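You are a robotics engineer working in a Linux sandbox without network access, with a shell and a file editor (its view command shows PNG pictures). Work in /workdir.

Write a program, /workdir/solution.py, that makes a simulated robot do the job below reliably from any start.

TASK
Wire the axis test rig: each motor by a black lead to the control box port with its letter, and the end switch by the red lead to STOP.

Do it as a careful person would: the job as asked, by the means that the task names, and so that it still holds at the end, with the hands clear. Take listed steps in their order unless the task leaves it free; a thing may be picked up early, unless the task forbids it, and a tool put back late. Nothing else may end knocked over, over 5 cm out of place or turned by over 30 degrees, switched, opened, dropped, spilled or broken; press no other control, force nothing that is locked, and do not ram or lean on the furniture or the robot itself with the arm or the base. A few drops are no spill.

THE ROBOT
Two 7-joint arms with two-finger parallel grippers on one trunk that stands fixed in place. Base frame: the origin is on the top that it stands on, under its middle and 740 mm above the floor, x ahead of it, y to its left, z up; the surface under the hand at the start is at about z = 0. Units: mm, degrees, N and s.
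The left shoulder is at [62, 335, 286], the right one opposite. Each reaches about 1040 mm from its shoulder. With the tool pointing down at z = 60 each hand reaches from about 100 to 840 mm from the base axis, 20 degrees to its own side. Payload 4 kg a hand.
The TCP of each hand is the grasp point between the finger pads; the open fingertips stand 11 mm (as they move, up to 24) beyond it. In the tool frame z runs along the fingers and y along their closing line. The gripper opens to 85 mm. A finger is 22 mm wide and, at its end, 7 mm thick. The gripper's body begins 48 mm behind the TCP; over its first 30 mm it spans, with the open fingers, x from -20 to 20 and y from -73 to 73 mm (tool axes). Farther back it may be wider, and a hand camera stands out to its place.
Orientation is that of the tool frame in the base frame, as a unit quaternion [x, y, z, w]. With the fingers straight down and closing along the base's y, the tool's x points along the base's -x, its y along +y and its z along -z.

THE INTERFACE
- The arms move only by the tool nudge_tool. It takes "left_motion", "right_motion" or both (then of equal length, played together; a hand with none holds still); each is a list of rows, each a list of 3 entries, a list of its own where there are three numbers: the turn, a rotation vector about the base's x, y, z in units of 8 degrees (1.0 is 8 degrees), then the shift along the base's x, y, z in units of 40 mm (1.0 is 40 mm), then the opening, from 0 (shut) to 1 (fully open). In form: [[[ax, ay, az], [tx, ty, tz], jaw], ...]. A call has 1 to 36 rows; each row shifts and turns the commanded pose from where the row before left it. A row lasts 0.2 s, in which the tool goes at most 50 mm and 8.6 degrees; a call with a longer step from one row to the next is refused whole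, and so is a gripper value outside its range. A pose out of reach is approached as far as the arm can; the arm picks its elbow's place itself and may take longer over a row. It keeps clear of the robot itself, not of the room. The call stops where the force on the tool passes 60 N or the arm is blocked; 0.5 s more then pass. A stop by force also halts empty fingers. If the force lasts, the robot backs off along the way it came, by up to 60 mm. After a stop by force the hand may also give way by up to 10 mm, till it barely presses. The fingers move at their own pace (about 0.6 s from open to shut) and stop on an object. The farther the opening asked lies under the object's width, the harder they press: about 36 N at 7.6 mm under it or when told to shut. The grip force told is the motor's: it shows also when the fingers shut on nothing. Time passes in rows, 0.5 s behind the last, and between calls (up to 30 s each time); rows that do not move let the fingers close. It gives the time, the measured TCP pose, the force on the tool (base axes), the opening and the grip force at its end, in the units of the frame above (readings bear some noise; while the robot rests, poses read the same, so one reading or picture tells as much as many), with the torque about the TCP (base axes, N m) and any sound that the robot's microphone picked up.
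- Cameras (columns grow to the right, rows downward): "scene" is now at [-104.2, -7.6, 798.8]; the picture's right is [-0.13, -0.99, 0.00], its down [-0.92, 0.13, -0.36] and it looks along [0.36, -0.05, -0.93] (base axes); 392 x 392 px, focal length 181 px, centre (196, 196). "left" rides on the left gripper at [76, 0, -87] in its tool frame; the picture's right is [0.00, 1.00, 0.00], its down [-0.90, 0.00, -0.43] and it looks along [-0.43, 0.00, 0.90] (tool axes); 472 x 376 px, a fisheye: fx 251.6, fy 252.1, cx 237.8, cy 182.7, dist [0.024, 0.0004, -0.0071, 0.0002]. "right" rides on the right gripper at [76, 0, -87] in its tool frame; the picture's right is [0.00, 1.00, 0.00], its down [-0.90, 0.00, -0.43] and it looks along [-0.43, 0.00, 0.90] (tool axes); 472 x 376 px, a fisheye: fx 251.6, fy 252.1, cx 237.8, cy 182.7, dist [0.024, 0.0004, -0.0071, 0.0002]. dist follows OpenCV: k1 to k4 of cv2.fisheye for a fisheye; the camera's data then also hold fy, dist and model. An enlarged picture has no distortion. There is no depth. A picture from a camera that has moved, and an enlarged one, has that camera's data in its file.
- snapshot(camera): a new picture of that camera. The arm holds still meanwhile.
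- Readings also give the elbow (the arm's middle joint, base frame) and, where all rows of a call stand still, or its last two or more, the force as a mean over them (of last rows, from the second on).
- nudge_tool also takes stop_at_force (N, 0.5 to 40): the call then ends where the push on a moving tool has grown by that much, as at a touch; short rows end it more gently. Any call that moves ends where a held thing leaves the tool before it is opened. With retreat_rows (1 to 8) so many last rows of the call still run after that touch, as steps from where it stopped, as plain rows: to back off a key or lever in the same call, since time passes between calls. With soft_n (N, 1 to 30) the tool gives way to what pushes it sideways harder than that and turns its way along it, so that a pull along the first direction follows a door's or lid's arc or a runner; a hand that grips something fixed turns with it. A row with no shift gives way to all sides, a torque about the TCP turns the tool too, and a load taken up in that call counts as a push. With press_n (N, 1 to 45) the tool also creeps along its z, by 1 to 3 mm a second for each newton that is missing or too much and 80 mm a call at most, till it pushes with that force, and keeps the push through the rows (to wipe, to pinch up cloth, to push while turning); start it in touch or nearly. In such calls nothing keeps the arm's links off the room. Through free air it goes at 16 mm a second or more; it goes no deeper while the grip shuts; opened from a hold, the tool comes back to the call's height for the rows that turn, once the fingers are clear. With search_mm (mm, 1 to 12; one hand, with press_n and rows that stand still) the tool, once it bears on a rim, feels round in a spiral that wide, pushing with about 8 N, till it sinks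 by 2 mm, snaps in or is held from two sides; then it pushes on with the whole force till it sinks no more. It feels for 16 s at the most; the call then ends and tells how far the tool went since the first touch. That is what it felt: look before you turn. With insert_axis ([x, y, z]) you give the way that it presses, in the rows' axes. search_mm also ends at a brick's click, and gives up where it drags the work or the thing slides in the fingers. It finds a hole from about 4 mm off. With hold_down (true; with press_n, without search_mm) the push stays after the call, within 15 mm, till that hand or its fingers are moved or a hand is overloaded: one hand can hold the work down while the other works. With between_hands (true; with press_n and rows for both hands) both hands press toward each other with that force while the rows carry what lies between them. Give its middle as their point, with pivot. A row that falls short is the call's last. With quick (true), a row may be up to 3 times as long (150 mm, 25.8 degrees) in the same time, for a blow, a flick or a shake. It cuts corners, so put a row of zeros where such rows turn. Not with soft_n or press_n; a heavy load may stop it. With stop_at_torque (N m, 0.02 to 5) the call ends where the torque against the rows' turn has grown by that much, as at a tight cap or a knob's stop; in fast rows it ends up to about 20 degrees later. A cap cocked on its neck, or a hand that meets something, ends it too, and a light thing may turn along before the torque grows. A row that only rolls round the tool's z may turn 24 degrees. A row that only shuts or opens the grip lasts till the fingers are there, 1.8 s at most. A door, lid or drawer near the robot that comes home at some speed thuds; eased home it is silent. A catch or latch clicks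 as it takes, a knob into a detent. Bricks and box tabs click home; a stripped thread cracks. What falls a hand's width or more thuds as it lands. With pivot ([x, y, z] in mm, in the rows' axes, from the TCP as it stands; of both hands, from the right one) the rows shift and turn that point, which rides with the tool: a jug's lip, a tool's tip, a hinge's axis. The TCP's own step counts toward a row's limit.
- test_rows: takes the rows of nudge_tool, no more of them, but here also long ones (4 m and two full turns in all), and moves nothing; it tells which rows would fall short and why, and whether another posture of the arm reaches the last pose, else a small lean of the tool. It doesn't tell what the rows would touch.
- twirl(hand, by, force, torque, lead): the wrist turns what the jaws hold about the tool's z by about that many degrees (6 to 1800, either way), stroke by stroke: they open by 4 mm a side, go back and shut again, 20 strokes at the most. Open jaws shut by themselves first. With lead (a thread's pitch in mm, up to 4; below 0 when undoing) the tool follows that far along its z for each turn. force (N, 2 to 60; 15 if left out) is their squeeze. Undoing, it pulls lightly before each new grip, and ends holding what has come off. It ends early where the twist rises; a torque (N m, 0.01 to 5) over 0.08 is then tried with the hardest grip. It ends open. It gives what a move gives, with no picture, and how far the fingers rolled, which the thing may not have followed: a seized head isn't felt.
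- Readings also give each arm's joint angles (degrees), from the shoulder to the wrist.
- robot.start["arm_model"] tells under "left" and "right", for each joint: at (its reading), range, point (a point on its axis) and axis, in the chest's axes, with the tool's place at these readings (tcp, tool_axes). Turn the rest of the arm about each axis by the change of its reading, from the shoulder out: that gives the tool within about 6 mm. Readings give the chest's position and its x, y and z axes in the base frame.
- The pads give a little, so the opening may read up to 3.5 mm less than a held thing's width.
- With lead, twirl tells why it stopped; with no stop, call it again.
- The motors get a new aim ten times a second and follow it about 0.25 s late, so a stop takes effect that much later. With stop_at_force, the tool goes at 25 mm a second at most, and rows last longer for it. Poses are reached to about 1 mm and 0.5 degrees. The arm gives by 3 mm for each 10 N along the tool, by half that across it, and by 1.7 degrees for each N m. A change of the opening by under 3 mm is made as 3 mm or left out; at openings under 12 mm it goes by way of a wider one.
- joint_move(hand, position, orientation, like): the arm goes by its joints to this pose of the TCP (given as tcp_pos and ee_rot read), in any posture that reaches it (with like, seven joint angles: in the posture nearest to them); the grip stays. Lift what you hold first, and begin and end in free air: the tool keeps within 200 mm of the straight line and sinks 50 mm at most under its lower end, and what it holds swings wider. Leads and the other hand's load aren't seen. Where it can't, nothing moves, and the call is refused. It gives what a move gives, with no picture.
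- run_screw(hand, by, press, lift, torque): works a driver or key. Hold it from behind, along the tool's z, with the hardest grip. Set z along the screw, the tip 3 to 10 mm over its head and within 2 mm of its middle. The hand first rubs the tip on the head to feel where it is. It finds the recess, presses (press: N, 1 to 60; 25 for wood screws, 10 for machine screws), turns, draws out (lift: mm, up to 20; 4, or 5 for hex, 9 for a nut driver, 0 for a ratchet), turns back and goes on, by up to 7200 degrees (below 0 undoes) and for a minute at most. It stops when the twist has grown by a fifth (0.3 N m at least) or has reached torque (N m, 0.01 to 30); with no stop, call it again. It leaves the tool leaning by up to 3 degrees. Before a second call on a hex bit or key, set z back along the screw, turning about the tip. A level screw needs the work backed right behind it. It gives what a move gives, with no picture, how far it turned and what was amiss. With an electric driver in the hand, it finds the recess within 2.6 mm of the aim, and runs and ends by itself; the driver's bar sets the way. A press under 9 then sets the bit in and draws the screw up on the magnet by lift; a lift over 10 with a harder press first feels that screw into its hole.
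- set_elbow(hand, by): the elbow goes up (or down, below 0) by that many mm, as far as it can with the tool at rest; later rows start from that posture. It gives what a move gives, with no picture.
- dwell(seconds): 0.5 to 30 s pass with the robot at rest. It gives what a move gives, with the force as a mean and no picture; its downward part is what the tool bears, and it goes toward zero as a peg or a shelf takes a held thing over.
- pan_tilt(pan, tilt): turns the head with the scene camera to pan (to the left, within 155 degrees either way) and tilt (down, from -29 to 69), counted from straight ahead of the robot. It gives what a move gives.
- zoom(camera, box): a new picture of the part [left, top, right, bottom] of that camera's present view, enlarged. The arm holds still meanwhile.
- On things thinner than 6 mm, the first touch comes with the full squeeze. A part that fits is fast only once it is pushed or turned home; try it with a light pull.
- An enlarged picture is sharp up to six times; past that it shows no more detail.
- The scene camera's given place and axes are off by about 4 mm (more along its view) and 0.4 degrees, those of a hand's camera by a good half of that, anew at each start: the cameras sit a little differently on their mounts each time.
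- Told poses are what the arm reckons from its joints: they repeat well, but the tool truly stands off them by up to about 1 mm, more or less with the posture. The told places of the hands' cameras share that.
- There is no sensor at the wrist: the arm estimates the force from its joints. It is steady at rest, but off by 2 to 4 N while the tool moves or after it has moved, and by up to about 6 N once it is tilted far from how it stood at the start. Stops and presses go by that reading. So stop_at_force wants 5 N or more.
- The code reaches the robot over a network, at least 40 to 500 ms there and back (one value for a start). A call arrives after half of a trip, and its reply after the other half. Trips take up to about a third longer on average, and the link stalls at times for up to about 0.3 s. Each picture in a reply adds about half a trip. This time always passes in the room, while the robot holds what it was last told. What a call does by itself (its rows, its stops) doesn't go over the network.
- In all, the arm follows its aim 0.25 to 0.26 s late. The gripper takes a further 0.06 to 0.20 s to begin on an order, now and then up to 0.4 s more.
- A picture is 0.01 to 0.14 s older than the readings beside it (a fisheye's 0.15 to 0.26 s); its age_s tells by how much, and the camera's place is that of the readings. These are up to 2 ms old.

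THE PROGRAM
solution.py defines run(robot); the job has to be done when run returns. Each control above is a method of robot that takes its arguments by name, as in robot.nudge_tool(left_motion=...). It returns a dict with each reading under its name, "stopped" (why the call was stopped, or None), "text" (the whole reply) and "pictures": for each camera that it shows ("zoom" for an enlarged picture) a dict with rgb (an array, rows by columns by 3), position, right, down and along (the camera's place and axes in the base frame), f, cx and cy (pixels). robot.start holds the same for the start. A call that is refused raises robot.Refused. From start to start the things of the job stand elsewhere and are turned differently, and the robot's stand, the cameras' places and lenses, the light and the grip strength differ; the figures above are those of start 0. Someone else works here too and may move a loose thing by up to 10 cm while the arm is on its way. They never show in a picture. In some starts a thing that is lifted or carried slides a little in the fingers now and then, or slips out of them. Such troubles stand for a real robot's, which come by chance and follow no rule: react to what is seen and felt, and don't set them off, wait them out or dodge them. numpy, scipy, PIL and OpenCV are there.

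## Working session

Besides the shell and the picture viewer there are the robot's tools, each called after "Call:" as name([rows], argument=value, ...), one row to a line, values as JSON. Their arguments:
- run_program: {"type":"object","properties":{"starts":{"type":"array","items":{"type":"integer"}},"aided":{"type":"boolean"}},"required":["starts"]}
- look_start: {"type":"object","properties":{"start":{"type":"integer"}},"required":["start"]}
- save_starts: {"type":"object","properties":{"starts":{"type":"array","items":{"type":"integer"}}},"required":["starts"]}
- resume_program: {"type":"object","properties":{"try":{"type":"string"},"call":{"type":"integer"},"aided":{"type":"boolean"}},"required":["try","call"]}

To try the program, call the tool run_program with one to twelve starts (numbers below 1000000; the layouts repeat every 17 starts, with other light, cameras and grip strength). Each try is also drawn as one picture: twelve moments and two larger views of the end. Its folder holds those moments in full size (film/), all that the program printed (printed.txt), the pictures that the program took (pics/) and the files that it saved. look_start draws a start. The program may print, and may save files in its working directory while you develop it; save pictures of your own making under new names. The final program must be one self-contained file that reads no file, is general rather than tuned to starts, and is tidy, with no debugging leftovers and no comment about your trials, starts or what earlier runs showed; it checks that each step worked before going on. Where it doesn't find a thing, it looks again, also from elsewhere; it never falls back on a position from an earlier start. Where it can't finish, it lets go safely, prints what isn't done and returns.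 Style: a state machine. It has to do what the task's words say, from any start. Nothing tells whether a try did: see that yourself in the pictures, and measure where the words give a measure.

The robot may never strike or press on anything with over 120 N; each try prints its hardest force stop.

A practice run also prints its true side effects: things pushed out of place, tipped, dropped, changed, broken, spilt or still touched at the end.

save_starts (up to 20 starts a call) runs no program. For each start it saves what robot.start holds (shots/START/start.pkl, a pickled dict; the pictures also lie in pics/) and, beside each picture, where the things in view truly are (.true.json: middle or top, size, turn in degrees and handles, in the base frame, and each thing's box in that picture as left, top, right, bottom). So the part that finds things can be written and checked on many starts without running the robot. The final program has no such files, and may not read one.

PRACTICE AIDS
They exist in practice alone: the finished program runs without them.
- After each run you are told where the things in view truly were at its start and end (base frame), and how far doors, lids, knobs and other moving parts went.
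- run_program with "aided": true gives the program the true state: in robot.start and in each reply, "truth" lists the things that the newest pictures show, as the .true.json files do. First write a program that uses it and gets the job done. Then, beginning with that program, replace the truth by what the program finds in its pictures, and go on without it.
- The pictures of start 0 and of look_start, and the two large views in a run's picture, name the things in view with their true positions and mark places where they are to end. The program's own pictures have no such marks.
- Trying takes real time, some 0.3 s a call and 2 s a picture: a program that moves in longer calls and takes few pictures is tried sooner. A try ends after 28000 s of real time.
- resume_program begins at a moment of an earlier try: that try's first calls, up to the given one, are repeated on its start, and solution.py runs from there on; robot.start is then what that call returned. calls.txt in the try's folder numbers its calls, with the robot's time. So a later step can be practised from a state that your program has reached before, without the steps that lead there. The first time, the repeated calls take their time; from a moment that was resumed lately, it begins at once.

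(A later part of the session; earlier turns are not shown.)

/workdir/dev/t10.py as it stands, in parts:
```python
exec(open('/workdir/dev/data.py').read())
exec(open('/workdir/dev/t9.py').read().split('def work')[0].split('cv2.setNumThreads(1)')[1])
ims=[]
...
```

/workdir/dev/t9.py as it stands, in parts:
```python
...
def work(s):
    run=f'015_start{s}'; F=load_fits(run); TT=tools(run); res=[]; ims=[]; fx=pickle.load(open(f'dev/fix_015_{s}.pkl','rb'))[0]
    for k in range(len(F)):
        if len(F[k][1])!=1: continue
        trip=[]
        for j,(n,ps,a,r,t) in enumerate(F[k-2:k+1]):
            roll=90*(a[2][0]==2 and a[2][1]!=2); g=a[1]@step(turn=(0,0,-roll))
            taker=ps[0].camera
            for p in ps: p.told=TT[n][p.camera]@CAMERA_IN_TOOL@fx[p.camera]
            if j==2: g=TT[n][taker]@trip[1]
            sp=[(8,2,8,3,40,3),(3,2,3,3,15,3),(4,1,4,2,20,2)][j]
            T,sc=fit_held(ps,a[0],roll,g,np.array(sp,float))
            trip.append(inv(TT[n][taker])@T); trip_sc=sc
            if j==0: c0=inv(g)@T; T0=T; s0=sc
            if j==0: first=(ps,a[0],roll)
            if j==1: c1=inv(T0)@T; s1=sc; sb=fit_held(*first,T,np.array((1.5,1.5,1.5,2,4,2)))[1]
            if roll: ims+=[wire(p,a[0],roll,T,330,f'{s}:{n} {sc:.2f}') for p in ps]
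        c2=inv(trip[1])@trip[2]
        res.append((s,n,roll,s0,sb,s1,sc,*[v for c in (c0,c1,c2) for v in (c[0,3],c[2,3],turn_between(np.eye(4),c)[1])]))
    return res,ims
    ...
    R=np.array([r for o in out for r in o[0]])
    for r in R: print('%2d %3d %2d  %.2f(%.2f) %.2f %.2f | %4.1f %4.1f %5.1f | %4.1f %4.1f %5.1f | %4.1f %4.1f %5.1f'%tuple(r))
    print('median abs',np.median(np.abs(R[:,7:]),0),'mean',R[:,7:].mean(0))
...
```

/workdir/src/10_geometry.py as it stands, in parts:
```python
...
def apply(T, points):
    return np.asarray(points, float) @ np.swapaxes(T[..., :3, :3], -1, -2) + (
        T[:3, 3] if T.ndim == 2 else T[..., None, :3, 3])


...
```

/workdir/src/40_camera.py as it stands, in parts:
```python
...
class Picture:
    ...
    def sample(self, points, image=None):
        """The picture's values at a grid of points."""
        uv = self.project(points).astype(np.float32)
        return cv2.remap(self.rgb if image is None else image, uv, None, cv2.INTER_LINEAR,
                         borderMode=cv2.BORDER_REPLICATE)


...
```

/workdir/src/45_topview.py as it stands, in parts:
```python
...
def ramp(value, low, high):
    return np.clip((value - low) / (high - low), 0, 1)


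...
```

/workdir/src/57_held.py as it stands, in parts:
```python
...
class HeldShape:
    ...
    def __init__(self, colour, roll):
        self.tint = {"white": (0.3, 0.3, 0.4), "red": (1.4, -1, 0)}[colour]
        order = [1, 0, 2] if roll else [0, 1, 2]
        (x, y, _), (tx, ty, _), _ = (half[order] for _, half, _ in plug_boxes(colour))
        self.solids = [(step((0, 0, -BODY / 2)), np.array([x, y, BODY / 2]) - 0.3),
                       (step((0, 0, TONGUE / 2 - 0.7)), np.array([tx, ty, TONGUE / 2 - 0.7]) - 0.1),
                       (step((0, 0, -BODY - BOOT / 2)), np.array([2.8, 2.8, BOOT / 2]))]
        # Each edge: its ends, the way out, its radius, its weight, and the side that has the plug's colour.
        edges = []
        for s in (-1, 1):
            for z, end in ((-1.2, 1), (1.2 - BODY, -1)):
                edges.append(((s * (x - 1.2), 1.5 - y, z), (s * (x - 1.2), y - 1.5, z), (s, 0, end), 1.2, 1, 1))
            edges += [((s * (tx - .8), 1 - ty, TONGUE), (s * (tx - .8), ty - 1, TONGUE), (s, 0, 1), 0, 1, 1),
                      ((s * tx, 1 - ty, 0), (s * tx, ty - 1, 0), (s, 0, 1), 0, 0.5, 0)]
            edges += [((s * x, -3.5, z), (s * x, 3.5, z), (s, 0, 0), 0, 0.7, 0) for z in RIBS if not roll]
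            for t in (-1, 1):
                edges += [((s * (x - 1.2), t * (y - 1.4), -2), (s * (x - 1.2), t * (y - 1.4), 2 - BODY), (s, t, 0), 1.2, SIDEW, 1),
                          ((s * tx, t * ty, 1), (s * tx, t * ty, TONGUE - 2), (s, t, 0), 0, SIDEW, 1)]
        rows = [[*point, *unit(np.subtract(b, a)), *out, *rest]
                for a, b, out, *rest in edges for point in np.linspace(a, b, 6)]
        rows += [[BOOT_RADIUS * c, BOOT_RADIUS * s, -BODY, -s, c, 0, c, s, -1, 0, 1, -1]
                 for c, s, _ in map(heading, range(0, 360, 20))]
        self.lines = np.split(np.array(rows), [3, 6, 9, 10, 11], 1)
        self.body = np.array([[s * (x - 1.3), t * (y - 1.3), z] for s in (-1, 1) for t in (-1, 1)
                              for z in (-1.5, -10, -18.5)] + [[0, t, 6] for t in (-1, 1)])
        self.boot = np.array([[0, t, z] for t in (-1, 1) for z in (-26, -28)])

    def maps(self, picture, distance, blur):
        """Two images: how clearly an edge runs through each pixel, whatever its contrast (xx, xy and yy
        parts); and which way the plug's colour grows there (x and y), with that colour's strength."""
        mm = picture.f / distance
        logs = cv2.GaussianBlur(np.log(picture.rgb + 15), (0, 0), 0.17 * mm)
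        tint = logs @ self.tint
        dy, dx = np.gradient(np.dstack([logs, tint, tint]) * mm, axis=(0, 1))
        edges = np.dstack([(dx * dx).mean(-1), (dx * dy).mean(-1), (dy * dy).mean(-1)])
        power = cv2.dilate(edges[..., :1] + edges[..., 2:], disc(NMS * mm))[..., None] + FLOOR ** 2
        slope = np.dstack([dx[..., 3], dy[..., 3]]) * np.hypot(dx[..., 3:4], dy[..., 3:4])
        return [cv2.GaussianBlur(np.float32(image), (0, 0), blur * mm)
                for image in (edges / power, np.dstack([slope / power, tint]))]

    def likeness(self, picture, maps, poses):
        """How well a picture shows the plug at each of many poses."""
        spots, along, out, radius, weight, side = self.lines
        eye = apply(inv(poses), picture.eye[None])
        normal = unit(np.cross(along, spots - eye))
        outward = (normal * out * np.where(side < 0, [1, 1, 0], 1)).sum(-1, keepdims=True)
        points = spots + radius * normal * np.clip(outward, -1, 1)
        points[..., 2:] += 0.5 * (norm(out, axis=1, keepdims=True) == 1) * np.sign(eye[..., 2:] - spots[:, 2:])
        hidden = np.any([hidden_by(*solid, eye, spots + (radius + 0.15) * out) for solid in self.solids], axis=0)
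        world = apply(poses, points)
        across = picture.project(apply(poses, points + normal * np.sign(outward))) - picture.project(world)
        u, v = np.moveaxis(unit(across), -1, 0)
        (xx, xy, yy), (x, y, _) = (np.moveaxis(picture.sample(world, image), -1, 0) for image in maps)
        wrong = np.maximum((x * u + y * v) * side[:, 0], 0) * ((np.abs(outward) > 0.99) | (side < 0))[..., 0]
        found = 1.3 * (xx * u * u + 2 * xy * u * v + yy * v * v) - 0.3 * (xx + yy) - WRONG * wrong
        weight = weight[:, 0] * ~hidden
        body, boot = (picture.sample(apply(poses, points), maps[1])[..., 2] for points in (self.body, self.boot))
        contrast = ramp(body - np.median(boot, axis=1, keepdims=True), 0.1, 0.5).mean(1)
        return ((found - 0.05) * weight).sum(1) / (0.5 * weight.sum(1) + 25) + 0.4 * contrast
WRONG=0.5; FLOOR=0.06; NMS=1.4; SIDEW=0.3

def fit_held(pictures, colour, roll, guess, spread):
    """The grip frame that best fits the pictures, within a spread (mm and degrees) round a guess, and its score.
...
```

View /workdir/dev/a.png

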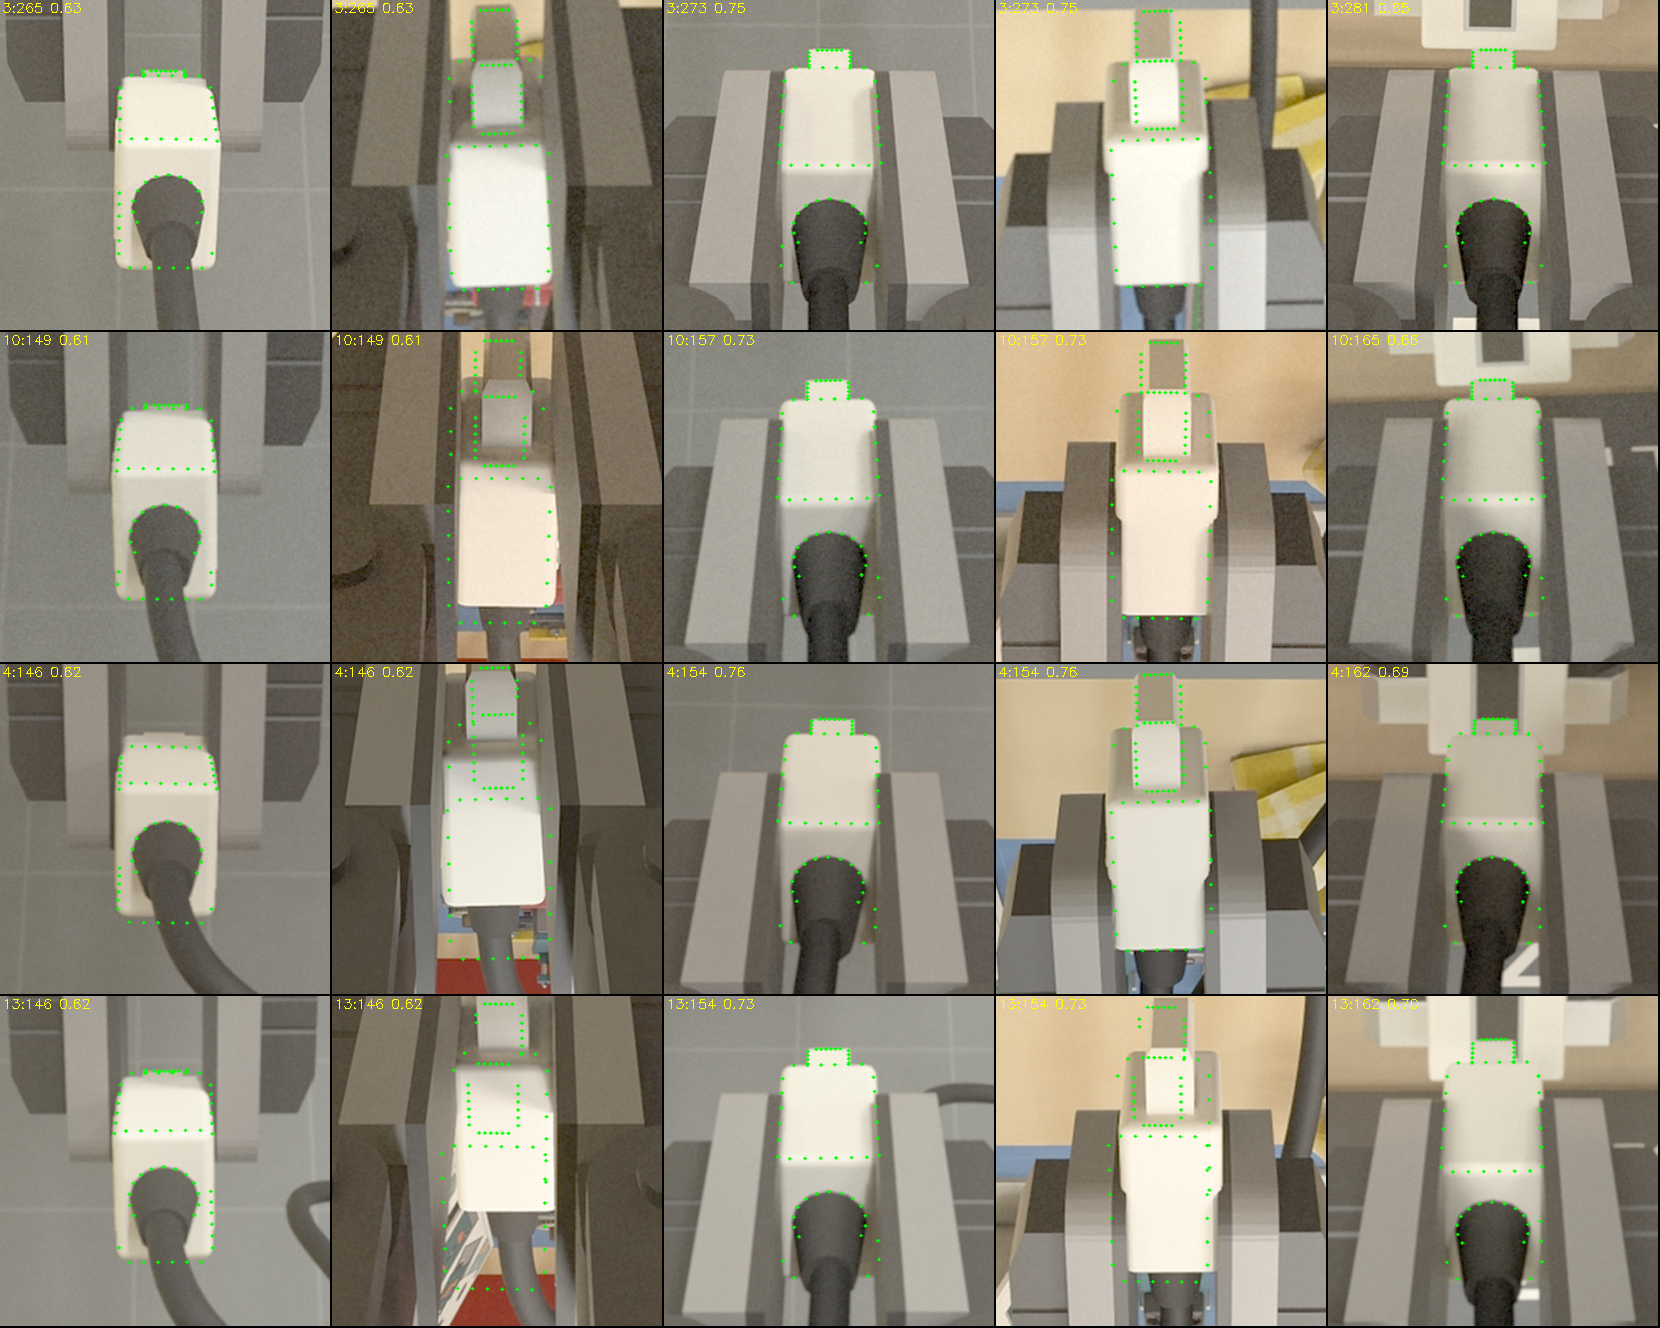

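```bash
cd /workdir; python - <<'E'
def sub(f,a,b):
    s=open(f).read(); assert s.count(a)==1,(f,a,s.count(a)); open(f,'w').write(s.replace(a,b))
f='src/57_held.py'
s=open(f).read()
a=s.index('        self.body = np.array'); b=s.index('    def maps')
s=s[:a]+'''        self.face = np.array([[x, t * (y - 2), z] for z in (-2, -5, -8, -11.5, -14.5, -18) for t in (-1, 0, 1)])
        self.boot = np.array([[0, t, z] for t in (-1, 1) for z in (-26, -28)])

'''+s[b:]
a=s.index('        body, boot = ('); b=s.index('WRONG=0.5')
s=s[:a]+'''        face, boot = (picture.sample(apply(poses, points), maps[1])[..., 2] for points in (self.face, self.boot))
        contrast = ramp(face[:, -9:] - np.median(boot, axis=1, keepdims=True), 0.1, 0.5).mean(1)
        uneven = ramp(np.ptp(face, axis=1), 0.3, 0.9)
        return ((found - 0.05) * weight).sum(1) / (0.5 * weight.sum(1) + 25) + 0.4 * contrast - UNEV * uneven
UNEV=0.15; '''+s[b:]
open(f,'w').write(s)
s=open('dev/t9.py').read()
s=s.replace("            trip.append(","            if j==2: sh=fit_held(ps,a[0],roll,g,np.array((.3,.3,.3,.5,.5,.5)))[1]\n            trip.append(")
s=s.replace("s0,sb,s1,sc,","s0,sb,s1,sc,sh,").replace("(%.2f) %.2f %.2f","(%.2f) %.2f %.2f(%.2f)").replace("R[:,7:]","R[:,8:]")
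open('dev/t9.py','w').write(s)
E
time OMP_NUM_THREADS=1 python dev/t9.py
```

```text
 3  98  0  0.64(0.71) 0.76 0.62(0.62) | -2.0  0.4  -1.6 |  1.6  1.1   1.8 |  0.4 -0.7  -0.0
 3 281 90  0.72(0.72) 0.75 0.64(0.64) | -3.2 -2.3  -1.3 | -0.3 -0.2   0.1 |  0.1 -0.3  -0.2
 3 356  0  0.76(0.76) 0.76 0.64(0.62) |  0.4 -1.2   1.1 |  0.9  0.4  -0.3 |  1.0 -1.6  -0.2
 3 422  0  0.84(0.84) 0.75 0.62(0.60) |  0.1 -1.6   0.4 |  0.3  0.7   0.1 |  0.9 -1.4  -0.7
 3 490  0  0.73(0.75) 0.82 0.73(0.72) | -1.6  0.4  -4.5 |  1.7  1.3   5.3 | -0.6  0.9   0.5
10  99  0  0.71(0.70) 0.68 0.64(0.59) | -0.4  0.8   1.5 | -0.5 -0.1   0.3 | -0.2  0.2   0.2
10 165 90  0.70(0.70) 0.74 0.65(0.65) | -1.1 -1.6  -1.9 | -0.2  0.4   0.1 | -0.1  0.1  -0.1
10 233  0  0.73(0.72) 0.69 0.63(0.59) |  0.5 -0.2   2.1 | -0.1  1.0   1.3 |  0.4  0.5   2.8
10 333  0  0.78(0.78) 0.73 0.62(0.62) | -0.7 -1.6  -0.0 | -0.8  0.7  -0.2 | -0.0 -0.1  -0.0
10 399  0  0.75(0.75) 0.79 0.74(0.73) | -0.2  1.3   3.0 |  0.1  0.0   0.1 |  0.3 -0.4   0.3
 4  99  0  0.79(0.78) 0.68 0.59(0.58) | -0.9 -1.1  -4.0 | -0.0  0.9   0.5 |  0.9 -1.4  -0.0
 4 162 90  0.67(0.67) 0.76 0.70(0.69) |  1.6  1.2  -3.0 |  0.1  0.4   0.5 |  0.2 -0.2   0.1
 7  99  0  0.79(0.79) 0.69 0.61(0.26) | -0.4 -1.2   1.5 |  0.1  1.5  -0.1 |  1.9 -0.1 -12.8
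 7 326  0  0.79(0.79) 0.73 0.65(0.64) | -1.1 -1.2  -5.6 | -0.2  0.6   0.4 |  0.5 -1.1  -0.2
 7 392  0  0.78(0.78) 0.72 0.65(0.55) |  0.7  1.1   0.8 |  0.1  0.7  -0.2 |  1.0 -0.3   2.8
 5  97  0  0.77(0.77) 0.71 0.59(0.56) |  0.7 -0.5   2.2 | -0.1  0.8   0.0 |  0.2 -0.4   0.1
 5 162  0  0.75(0.75) 0.73 0.66(0.65) |  0.6  0.0  -0.9 | -0.0  0.8   0.7 |  0.4 -0.8  -0.4
13  95  0  0.78(0.77) 0.74 0.58(0.49) | -0.4 -0.3  -0.9 |  0.3  1.0   0.3 |  0.8 -0.4   2.4
13 162 90  0.66(0.68) 0.76 0.70(0.60) | -2.0 -0.3  -2.0 |  1.5  1.4   1.6 |  0.5  2.0   5.9
median abs [0.67 1.08 1.57 0.25 0.73 0.3  0.42 0.43 0.25] mean [-0.5  -0.41 -0.69  0.23  0.7   0.66  0.45 -0.3   0.01]
real	1m24.396s
user	2m36.527s
sys	0m1.100s
```

```bash
cd /workdir; ls; wc -l src/*.py dev/hook.py; cat src/00_head.py src/10_geometry.py src/20_arm.py
```

```text
dev
pics
runs
shots
solution.py
src
start0
   16 src/00_head.py
   67 src/10_geometry.py
   84 src/20_arm.py
  226 src/30_motion.py
  123 src/40_camera.py
   57 src/45_topview.py
  161 src/50_rig.py
  167 src/55_plug.py
  100 src/57_held.py
  216 src/60_plan.py
   72 src/65_table.py
  378 src/70_job.py
   57 dev/hook.py
 1724 total
"""Wires the axis test rig."""
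import itertools
from dataclasses import dataclass

import cv2
import numpy as np
from numpy.linalg import inv, norm
from scipy import ndimage, optimize, sparse
from scipy.spatial.transform import Rotation

HANDS = ("left", "right")
SIDE = {"left": 1, "right": -1}
OTHER = {"left": "right", "right": "left"}
UP = np.array([0.0, 0.0, 1.0])


# ---------------------------------------------------------------- geometry
# Poses are 4 x 4 matrices in the base frame; lengths are in mm.

def unit(v):
    v = np.asarray(v, float)
    return v / np.maximum(np.linalg.norm(v, axis=-1, keepdims=True), 1e-9)


def heading(degrees):
    """The level unit vector that points that way."""
    a = np.radians(degrees)
    return np.array([np.cos(a), np.sin(a), 0.0])


def pose(point, z, x):
    """The pose at a point, with this z axis and its x axis as near to x as can be."""
    z = unit(z)
    x = unit(np.asarray(x, float) - z * np.dot(x, z))
    T = np.eye(4)
    T[:3] = np.stack([x, np.cross(z, x), z, point], 1)
    return T


def step(shift=(0, 0, 0), turn=(0, 0, 0)):
    """The pose that is shifted, and turned by a rotation vector in degrees."""
    T = np.eye(4)
    T[:3, :3] = Rotation.from_rotvec(np.asarray(turn, float), degrees=True).as_matrix()
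    T[:3, 3] = shift
    return T


def moved(T, shift):
    """The pose T, shifted along the base's axes."""
    return step(shift) @ T


def apply(T, points):
    return np.asarray(points, float) @ np.swapaxes(T[..., :3, :3], -1, -2) + (
        T[:3, 3] if T.ndim == 2 else T[..., None, :3, 3])


def turn_between(A, B):
    """The rotation vector (degrees, base axes) that turns pose A into pose B."""
    return Rotation.from_matrix(B[..., :3, :3] @ np.swapaxes(A[..., :3, :3], -1, -2)).as_rotvec(degrees=True)


def blend(A, B, count, long_way=False):
    """Poses from A (left out) to B: a straight line, an even lean of z and an even roll about z."""
    axis = np.cross(A[:3, 2], B[:3, 2])
    lean = unit(axis) * np.arctan2(norm(axis), A[:3, 2] @ B[:3, 2])
    x = Rotation.from_rotvec(lean).apply(A[:3, 0])
    roll = np.arctan2(np.cross(x, B[:3, 0]) @ B[:3, 2], x @ B[:3, 0])
    if long_way:
        roll -= 2 * np.pi * np.sign(roll)
    s = np.arange(1, count + 1)[:, None] / count
    T = np.tile(np.eye(4), (count, 1, 1))
    T[:, :3, :3] = (Rotation.from_rotvec(s * lean).as_matrix() @ A[:3, :3]
                    @ Rotation.from_rotvec(s * [0, 0, roll]).as_matrix())
    T[:, :3, 3] = A[:3, 3] + s * (B[:3, 3] - A[:3, 3])
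    return T


def box_distance(T, half, points):
    """How far points are from the box with its middle at pose T."""
    d = np.abs((points - T[:3, 3]) @ T[:3, :3]) - half
    return norm(np.maximum(d, 0), axis=-1) + np.minimum(d.max(-1), 0)


# ---------------------------------------------------------------- the arms' model

# Balls (x, y, z, radius) that cover a hand in its tool frame, without the fingertips.
HAND_BALLS = np.array([
    [0, 0, -15, 22], [0, 38, -42, 24], [0, -38, -42, 24], [0, 0, -78, 42], [0, 0, -128, 42],
    [78, 0, -98, 25], [55, 25, -155, 28], [55, -25, -155, 28], [-42, 0, -105, 25],
    [0, 0, -190, 40], [0, 0, -250, 40]], float)
# Balls along an arm: share of the upper arm, share of the forearm, radius.
ARM_BALLS = np.array([[.25, 0, 50], [.5, 0, 50], [.75, 0, 50], [1, 0, 58],
                      [1, .25, 47], [1, .5, 42], [1, .75, 42], [1, 1, 50]])
RADII = np.r_[ARM_BALLS[:, 2], HAND_BALLS[:, 3]]
# The head's post as boxes: middle and half size.
POST = [((0, 0, 28), (50, 50, 28)), ((5, 0, 82), (55, 28, 26)), ((-15, 0, 450), (35, 22, 350))]


class Arm:
    """Kinematics of one arm, for many postures at a time (radians)."""

    def __init__(self, model, chest):
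        self.at = np.radians(model["at"])
        self.low, self.high = np.radians(model["range"]).T
        self.points = np.array(model["point"]) + chest
        self.axes = unit(model["axis"])
        self.tool = pose(np.array(model["tcp"]) + chest, model["tool_axes"][2], model["tool_axes"][0])
        self.skew = np.array([np.cross(np.eye(3), a) for a in self.axes])
        self.column = self.points[1] * np.array([[1, 1, s] for s in (.15, .43, .72, 1)])

    def forward(self, q):
        """Tool poses, and the joints' points and axes."""
        d = (q - self.at)[..., None, None]
        turns = np.eye(3) + np.sin(d) * self.skew + (1 - np.cos(d)) * (self.skew @ self.skew)
        R, t = np.tile(np.eye(3), (len(q), 1, 1)), np.zeros((len(q), 3))
        points, axes = np.zeros((2, len(q), 7, 3))
        for j in range(7):
            points[:, j], axes[:, j] = R @ self.points[j] + t, R @ self.axes[j]
            R = R @ turns[:, j]
            t = points[:, j] - R @ self.points[j]
        T = np.tile(np.eye(4), (len(q), 1, 1))
        T[:, :3, :3], T[:, :3, 3] = R @ self.tool[:3, :3], R @ self.tool[:3, 3] + t
        return T, points, axes

    def solve(self, q, goals, rounds):
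        """Steps postures toward tool poses, shunning the joints' ends. Gives them and how far they miss."""
        for i in range(rounds + 1):
            T, points, axes = self.forward(q)
            error = np.c_[(goals[:, :3, 3] - T[:, :3, 3]) / 300, np.radians(turn_between(T, goals))]
            miss = 300 * norm(error, axis=1)
            if i == rounds:
                return q, miss
            error *= np.minimum(1, 150 / np.maximum(miss, 1e-6))[:, None]
            J = np.concatenate([np.cross(axes, T[:, None, :3, 3] - points) / 300, axes], 2)
            push = 0.3 * (np.maximum(self.low + 0.35 - q, 0) - np.maximum(q - self.high + 0.35, 0))
            Jt = np.swapaxes(J, 1, 2)
            rest = error[..., None] - Jt @ push[..., None]
            q = q + push + (J @ np.linalg.solve(Jt @ J + 0.002 * np.eye(6), rest))[..., 0]
            q = np.clip(q, self.low, self.high)

    def seeds(self, goals):
        """Elbow-up postures to start the search from, eight for each tool pose."""
        wrist = apply(goals, [[0, 0, -310]])[:, 0] - self.points[1]
        swing = -np.arctan2(wrist[:, 1], wrist[:, 0]) * -self.axes[0, 2]
        shapes = np.radians([[s, 40, t, 95, 0, 45, r] for s, t in ((0, 0), (35, -50), (-35, 50), (0, 180))
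                             for r in (-90, 90)])
        q = np.tile(shapes, (len(goals), 1, 1))
        q[..., 0] += swing[:, None]
        return np.clip((q + np.pi) % (2 * np.pi) - np.pi, self.low, self.high)

    def balls(self, q):
        """The middles of the balls that cover the arm and its hand."""
        T, points, _ = self.forward(q)
        shoulder, elbow, wrist = (points[:, None, j] for j in (1, 3, 5))
        links = shoulder + ARM_BALLS[:, :1] * (elbow - shoulder) + ARM_BALLS[:, 1:2] * (wrist - elbow)
        return np.concatenate([links, apply(T, HAND_BALLS[:, :3])], 1)

    def slack(self, q):
        """Degrees to the nearest end of a joint."""
        return np.degrees(np.minimum(q - self.low, self.high - q).min(-1))



def oddness(q):
    """How far postures are from the plain elbow-up one, as a small cost."""
    return 0.08 * (np.abs(q[:, [0, 2]]).sum(1) + np.abs(q[:, 1] - 0.7))
```

```bash
cd /workdir; cat src/30_motion.py src/40_camera.py src/45_topview.py
```

```text
# ---------------------------------------------------------------- moving

TRAVEL_HEIGHT = 240
ROOM_X = (-190, 720)  # no link goes farther back or ahead than this
OPENING = 85.0


class Setback(Exception):
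    """A step did not work; the state machine decides how to go on."""


class Mover:
    """Plans and makes the arms' motions, and keeps the latest readings."""

    def __init__(self, robot):
        self.robot, self.now = robot, robot.start
        chest = np.array(self.now["chest position"])
        self.arms = {h: Arm(self.now["arm_model"][h], chest) for h in HANDS}
        self.aim = {h: self.tool(h) for h in HANDS}
        self.jaw = {h: 1.0 for h in HANDS}
        self.post = [(step(middle), np.array(half)) for middle, half in POST]
        self.things = []
        self.still = True

    def tool(self, hand):
        T = step(self.now[hand + "_tcp_pos"])
        T[:3, :3] = Rotation.from_quat(self.now[hand + "_ee_rot"]).as_matrix()
        return T

    def joints(self, hand):
        return np.radians([self.now[hand + "_joint angles"]])

    def width(self, hand):
        return self.now[hand + "_gripper_width"]

    def force(self, hand):
        return np.array(self.now[hand + "_force"])

    def balls(self, hand):
        return self.arms[hand].balls(self.joints(hand))

    # -- judging

    def clearance(self, hand, q, other):
        """The least gap of each posture to the table, the room, the things and the robot."""
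        arm = self.arms[hand]
        balls = arm.balls(q)
        links = len(ARM_BALLS)
        floor = np.r_[np.full(links, 90), np.full(len(HAND_BALLS), -10)]
        gap = np.minimum.reduce([balls[..., 2] - floor, balls[..., 0] - ROOM_X[0], ROOM_X[1] - balls[..., 0]]
                                + [box_distance(T, half, balls) for T, half in self.post + self.things])
        own = np.concatenate([np.tile(arm.column, (len(q), 1, 1)), balls[:, :2]], 1)
        for part, against, radii in ((slice(links, None), own, 48), (slice(None), other, RADII),
                                     (slice(None), self.arms[OTHER[hand]].column[None], 48)):
            apart = norm(balls[:, part, None] - against[:, None], axis=-1) - radii
            gap[:, part] = np.minimum(gap[:, part], apart.min(-1))
        return (gap - RADII).min(1)

    def ease(self, hand, q, miss, other):
        """From 0 to 1 for postures that will do, the more the freer; below 0 for the others."""
        arm = self.arms[hand]
        worst = np.minimum(self.clearance(hand, q, other) / 40, (arm.slack(q) - 2) / 20)
        return np.where(miss < 5, np.minimum(worst, 1), -1)

    def trace(self, hand, q, paths, other=None):
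        """Follows one path from each posture. Gives the last postures and the paths' ease."""
        other = self.balls(OTHER[hand]) if other is None else other
        other = np.broadcast_to(other, (len(q),) + other.shape[1:])
        q, ease = q.copy(), np.ones(len(q))
        for k in range(paths.shape[1]):
            live = np.flatnonzero(ease > 0)
            if len(live):
                q[live], miss = self.arms[hand].solve(q[live], paths[live, k], 4)
                ease[live] = np.minimum(ease[live], self.ease(hand, q[live], miss, other[live]))
        return q, ease

    def postures(self, hand, paths, other=None):
        """For each path the best posture to begin it in, the posture at its end, and its worth."""
        arm = self.arms[hand]
        count = len(paths)
        seeds = np.concatenate([arm.seeds(paths[:, 0]), np.tile(self.joints(hand), (count, 1, 1))], 1)
        which = np.repeat(np.arange(count), seeds.shape[1])
        begin, _ = arm.solve(seeds.reshape(-1, 7), paths[which, 0], 22)
        end, ease = self.trace(hand, begin, paths[which], None if other is None else other[which])
        way = np.abs(begin - self.joints(hand)).max(1)
        worth = np.where(ease > 0, 2 + ease - 0.05 * way - (oddness(begin) + oddness(end)) / 2, -1)
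        worth = worth.reshape(count, -1)
        best = worth.argmax(1) + seeds.shape[1] * np.arange(count)
        return begin[best], end[best], worth.max(1)

    def rows(self, hand, path, speed=46):
        rows, last = [], self.aim[hand]
        for T in path:
            turn, shift = turn_between(last, T), T[:3, 3] - last[:3, 3]
            n = int(max(1, np.ceil(norm(shift) / speed), np.ceil(norm(turn) / 8.4)))
            rows += [[(turn / n / 8).tolist(), (shift / n / 40).tolist(), self.jaw[hand]]] * n
            last = T
        return rows

    def in_reach(self, hand, path):
        """Asks the robot whether the arm, as it stands, can follow the path."""
        keep = np.unique(np.linspace(len(path) - 1, 0, min(len(path), 36)).round().astype(int))
        path = np.concatenate([[self.aim[hand]], path[keep]])
        rows = [[(turn_between(A, B) / 8).tolist(), ((B - A)[:3, 3] / 40).tolist(), self.jaw[hand]]
                for A, B in zip(path, path[1:])]
        return "fall short" not in self.robot.test_rows(**{hand + "_motion": rows})["text"]

    # -- acting

    def send(self, hand, rows, **options):
        self.now, self.still = self.robot.nudge_tool(**{hand + "_motion": rows}, **options), False
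        aim = self.aim[hand].copy()
        for turn, shift, _ in rows:
            aim[:3, :3] = step(turn=8 * np.array(turn))[:3, :3] @ aim[:3, :3]
            aim[:3, 3] += 40 * np.array(shift)
        tool = self.tool(hand)
        short = norm((aim - tool)[:3, 3]) > 4 or norm(turn_between(aim, tool)) > 2
        self.aim[hand] = aim if short and not self.now["stopped"] and "press_n" not in options else tool
        return not self.now["stopped"] and not short

    def rest(self):
        """Lets the arms come fully to rest."""
        if not self.still:
            self.now, self.still = self.robot.dwell(seconds=0.5), True

    def follow(self, hand, path, speed=46):
        """Moves through the poses; raises a Setback if the arm doesn't arrive."""
        rows = self.rows(hand, path, speed)
        for k in range(0, len(rows), 36):
            arrived = self.send(hand, rows[k:k + 36])
            if self.now["stopped"]:
                break
        if not arrived:
            raise Setback(f"the {hand} arm did not arrive ({self.now['stopped'] or 'out of reach'})")

    def settle(self, hand, goal):
        """Takes out what is left of the way to a pose."""
        for _ in range(2):
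            tool = self.tool(hand)
            if norm((goal - tool)[:3, 3]) > 0.5 or norm(turn_between(tool, goal)) > 0.7:
                self.follow(hand, [goal])

    def feel(self, hand, goal, force):
        """Moves gently to a pose; tells whether it got there without a touch."""
        return self.send(hand, self.rows(hand, [goal], speed=5)[:36], stop_at_force=force)

    def set_jaw(self, hand, width):
        self.jaw[hand] = float(min(width / OPENING, 1))
        self.send(hand, [[[0, 0, 0], [0, 0, 0], self.jaw[hand]]])

    def raised(self, T):
        return moved(T, UP * max(0, TRAVEL_HEIGHT - T[2, 3]))

    def reach(self, hand, goal, posture):
        """Brings an empty hand to a pose, over the things on the table, in about that posture."""
        start = self.aim[hand]
        near = norm((goal - start)[:3, 3]) < 130 and norm(turn_between(start, goal)) < 100
        corners = [start, goal] if near else [start, self.raised(start), self.raised(goal), goal]
        for long_way in (False, True):
            path = route(corners, long_way)
            end, ease = self.trace(hand, self.joints(hand), path[None])
            if ease[0] > 0.1 and np.abs(end - posture).max() < 0.7 and self.in_reach(hand, path):
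                return self.follow(hand, path)
        if start[2, 3] < TRAVEL_HEIGHT - 5:
            self.back_off(hand)
        arm = self.arms[hand]
        for top in (self.raised(goal), goal @ step((0, 0, goal[2, 3] - TRAVEL_HEIGHT)), goal):
            q, ease = self.trace(hand, posture[None], blend(goal, top, 4)[None])
            if ease[0] > 0 and top[2, 3] >= goal[2, 3]:
                break
        try:
            self.now = self.robot.joint_move(
                hand=hand, position=top[:3, 3].tolist(), like=np.degrees(q[0]).tolist(),
                orientation=Rotation.from_matrix(top[:3, :3]).as_quat().tolist())
        except self.robot.Refused as why:
            raise Setback(f"no way for the {hand} arm: {why}")
        self.aim[hand], self.still = self.tool(hand), False
        if norm((goal - self.aim[hand])[:3, 3]) > 3:
            self.follow(hand, [goal])

    def back_off(self, hand):
        """Raises a hand to the height for travel, by the freest way."""
        start = self.aim[hand]
        rise = TRAVEL_HEIGHT - start[2, 3]
        ways = [UP, -start[:3, 2]] + [UP + 0.5 * heading(a) for a in range(0, 360, 60)]
        paths = np.array([blend(start, moved(start, w / w[2] * rise), 4) for w in ways if w[2] > 0.3])
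        _, ease = self.trace(hand, np.repeat(self.joints(hand), len(paths), 0), paths)
        self.follow(hand, paths[np.argmax(np.minimum(ease, 0.2))])

    def go_to_one(self, hand, paths, bonus=0):
        """Brings an empty hand to the beginning of the best path that it can follow; gives its number."""
        begin, _, worth = self.postures(hand, paths)
        worth = np.where(worth > 0, worth + bonus, -np.inf)
        for k in np.argsort(-worth)[:min(4, np.isfinite(worth).sum())]:
            try:
                self.reach(hand, paths[k, 0], begin[k])
            except Setback as why:
                print(why)
                continue
            if paths.shape[1] == 1 or self.in_reach(hand, paths[k, 1:]):
                return k
        raise Setback(f"the {hand} arm has no posture for this")

    def park(self, hand):
        """Takes a hand aside, out of the other's way and out of the head's view."""
        side = SIDE[hand]
        tool = self.aim[hand]
        if side * tool[1, 3] < 470 or tool[2, 3] < 300:
            spots = [pose((380, side * 500, 340), -UP, heading(a)) for a in range(0, 360, 45)]
            self.go_to_one(hand, np.array(spots)[:, None])
        if self.jaw[hand] < 1:
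            self.set_jaw(hand, OPENING)


def route(corners, long_way=False):
    """A path through poses, in steps that the arm takes in one row each; turns may go the long way."""
    parts = []
    for A, B in zip(corners, corners[1:]):
        turn = norm(turn_between(A, B))
        around = long_way and turn > 60
        count = max(norm((B - A)[:3, 3]) / 45, (380 - turn if around else turn) / 8)
        if count > 0.02:
            parts.append(blend(A, B, int(np.ceil(count)), around))
    return np.concatenate(parts) if parts else corners[-1][None]


# ---------------------------------------------------------------- pictures

CAMERA_IN_TOOL = pose((75.7, 0, -87.1), (-0.43, 0, 0.903), (0, 1, 0))


def camera_pose(camera, data, mover):
    """A hand's camera is placed by its tool, so that the two always agree."""
    if camera in HANDS:
        return mover.tool(camera) @ CAMERA_IN_TOOL
    return pose(data["position"], data["along"], data["right"])


class Picture:
    """An undistorted picture with its camera's pose (x right, y down, z along)."""

    def __init__(self, camera, data, fixes, mover):
        self.camera, self.fixes = camera, fixes
        self.rgb = data["rgb"].astype(np.float32)
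        self.told = camera_pose(camera, data, mover)
        self.f, self.middle = data["f"], np.array([data["cx"], data["cy"]]) - 0.5
        self.fingers = [box for hand in HANDS for box in finger_boxes(mover.tool(hand), mover.width(hand))]

    @property
    def pose(self):
        return self.told @ self.fixes[self.camera]

    @property
    def eye(self):
        return self.pose[:3, 3]

    def project(self, points, T=None):
        T = self.pose if T is None else T
        local = (np.asarray(points, float) - T[:3, 3]) @ T[:3, :3]
        return self.f * local[..., :2] / np.maximum(local[..., 2:], 1) + self.middle

    def ray(self, pixel):
        return unit(self.pose[:3, :3] @ np.r_[(np.asarray(pixel) - self.middle) / self.f, 1])

    def sees(self, points, margin=2):
        """Which points are within the frame and not behind a finger."""
        uv = self.project(points)
        seen = ((uv >= margin) & (uv < np.array(self.rgb.shape[1::-1]) - 1 - margin)).all(-1)
        for T, half in self.fingers:
            seen &= ~hidden_by(T, half, self.eye, points)
        return seen

    def sample(self, points, image=None):
        """The picture's values at a grid of points."""
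        uv = self.project(points).astype(np.float32)
        return cv2.remap(self.rgb if image is None else image, uv, None, cv2.INTER_LINEAR,
                         borderMode=cv2.BORDER_REPLICATE)


def hidden_by(T, half, eye, points):
    """Which points lie behind a box, seen from the eye."""
    origin = (eye - T[:3, 3]) @ T[:3, :3]
    ray = (np.asarray(points) - eye) @ T[:3, :3]
    ray = np.where(np.abs(ray) < 1e-9, 1e-9, ray)
    a, b = (-half - origin) / ray, (half - origin) / ray
    enter = np.maximum.reduce(list(np.moveaxis(np.minimum(a, b), -1, 0)))
    leave = np.minimum.reduce(list(np.moveaxis(np.maximum(a, b), -1, 0)))
    return (enter < leave) & (enter < 1) & (leave > 0)


def finger_reach(width):
    """How far the fingertips stand beyond the TCP at this opening."""
    return 23.6 - 12.6 * (max(width, 0) / OPENING) ** 2.6


def finger_boxes(tool, width):
    """Boxes round the fingers and the links behind them."""
    tip = finger_reach(width)
    return [(tool @ step((0, side * (width / 2 + y), tip - z)), np.array(half))
            for side in (-1, 1)
            for y, z, half in ((3.5, 19, (11, 3.5, 19)), (9, 24, (8, 6, 17)), (14, 62, (20, 17, 24)))]


def grid(T, half_x, half_y, pitch):
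    """Points on the x-y plane of pose T: columns along x, rows along y."""
    x, y = np.meshgrid(np.arange(-half_x, half_x + pitch / 2, pitch), np.arange(-half_y, half_y + pitch / 2, pitch))
    return apply(T, np.stack([x, y, 0 * x], -1))


class Eyes:
    """Takes enlarged pictures, and holds what has been learnt about the cameras' mounts."""

    def __init__(self, robot, mover):
        self.robot, self.mover = robot, mover
        self.lenses = dict(robot.start["pictures"])
        self.fixes = {camera: np.eye(4) for camera in self.lenses}

    def pixels(self, camera, points):
        """Where points are in a camera's plain picture."""
        lens = self.lenses[camera]
        local = apply(inv(camera_pose(camera, lens, self.mover) @ self.fixes[camera]), points)
        off = np.maximum(norm(local[:, :2], axis=1), 1e-6)
        angle = np.arctan2(off, local[:, 2])
        if lens.get("model") == "fisheye":
            radius = angle * np.polyval([*lens["dist"][::-1], 1], angle ** 2)
        else:
            radius = np.tan(np.minimum(angle, 1.4))
        return lens["f"] * (radius / off)[:, None] * local[:, :2] + [lens["cx"], lens["cy"]]

    def take(self, camera, middle, radius):
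        """An enlarged picture of what is within that radius of a point."""
        self.mover.rest()
        size = np.array(self.lenses[camera]["rgb"].shape[1::-1])
        uv = self.pixels(camera, np.array([middle + radius * heading(a) for a in range(0, 360, 30)]))
        half = np.clip(np.ptp(uv, axis=0).max() / 2, size.max() / 12, size.min() / 2)
        centre = np.clip((uv.min(0) + uv.max(0)) / 2, half, size - half)
        box = np.clip(np.r_[centre - half, centre + half], 0, np.r_[size, size])
        reply = self.robot.zoom(camera=camera, box=box.tolist())
        return Picture(camera, reply["pictures"]["zoom"], self.fixes, self.mover)


def view_pose(target, distance, yaw, lean, aside=0):
    """A tool pose whose camera has the target in clear view.

    With lean 0 the fingers point down; with more, they swing away under the camera."""
    T = pose((0, 0, 0), -UP, heading(yaw)) @ step(turn=(aside, 0, 0)) @ step(turn=(0, lean, 0))
    return moved(T, target - apply(T, CAMERA_IN_TOOL[:3, 3] + distance * unit((-0.25, 0, 1))))


# ---------------------------------------------------------------- views from above

TABLE_MIDDLE, TABLE_HALF = np.array([240.0, 0, 0]), (410, 620)


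def ramp(value, low, high):
    return np.clip((value - low) / (high - low), 0, 1)


def disc(diameter):
    return cv2.getStructuringElement(cv2.MORPH_ELLIPSE, (int(diameter) | 1,) * 2)


def redness(rgb):
    """High for red, also under glare; low for orange, wood and grey."""
    r, g, b = np.moveaxis(rgb, -1, 0)
    return (r - g - 1.5 * np.maximum(g - b, 0)) / (r + 20)


class TopView:
    """Pictures laid onto a level plane, and how much each cell looks white, red and black."""

    def __init__(self, pictures, middle, half, pitch):
        self.points = grid(step(middle), *half, pitch)
        self.pitch = pitch
        self.rgb = np.zeros(self.points.shape, np.float32)
        nearest = np.full(self.points.shape[:2], np.inf)
        for picture in pictures:
            off = np.abs(picture.project(self.points) / picture.rgb.shape[1::-1] - 0.5).max(-1)
            better = (off < nearest) & (off < 0.495)
            better[better] = picture.sees(self.points[better])
            self.rgb[better], nearest[better] = picture.sample(self.points)[better], off[better]
        self.seen = np.isfinite(nearest)
        self.rgb[~self.seen] = np.median(self.rgb[self.seen], axis=0) if self.seen.any() else 0
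        smooth = cv2.GaussianBlur(self.rgb, (0, 0), 0.7 / pitch)
        r, _, b = smooth.transpose(2, 0, 1) + 8
        ground = cv2.medianBlur(smooth[..., 2].astype(np.uint8), min(int(70 / pitch) | 1, 255)) + 8.0
        self.marks = {
            "white": ramp(b / ground, 1.2, 1.5) * ramp(b / r, 0.52, 0.64),
            "red": ramp(redness(smooth), 0.17, 0.35),
            "black": ramp(1 - r / cv2.morphologyEx(r, cv2.MORPH_CLOSE, disc(12 / pitch)), 0.15, 0.4)}

    def at(self, image, points):
        """The values of an image of this view under the points."""
        cells = (np.asarray(points)[..., :2] - self.points[0, 0, :2]) / self.pitch
        return ndimage.map_coordinates(image, [cells[..., 1], cells[..., 0]], order=1)


def peaks(image, apart, least):
    """Rows and columns of an image's local maxima, the highest first."""
    rows, columns = np.nonzero((image >= cv2.dilate(image, disc(2 * apart))) & (image > least))
    found = []
    for k in np.argsort(-image[rows, columns]):
        if all(np.hypot(rows[k] - r, columns[k] - c) > apart for r, c in found):
            found.append((rows[k], columns[k]))
    return found
```

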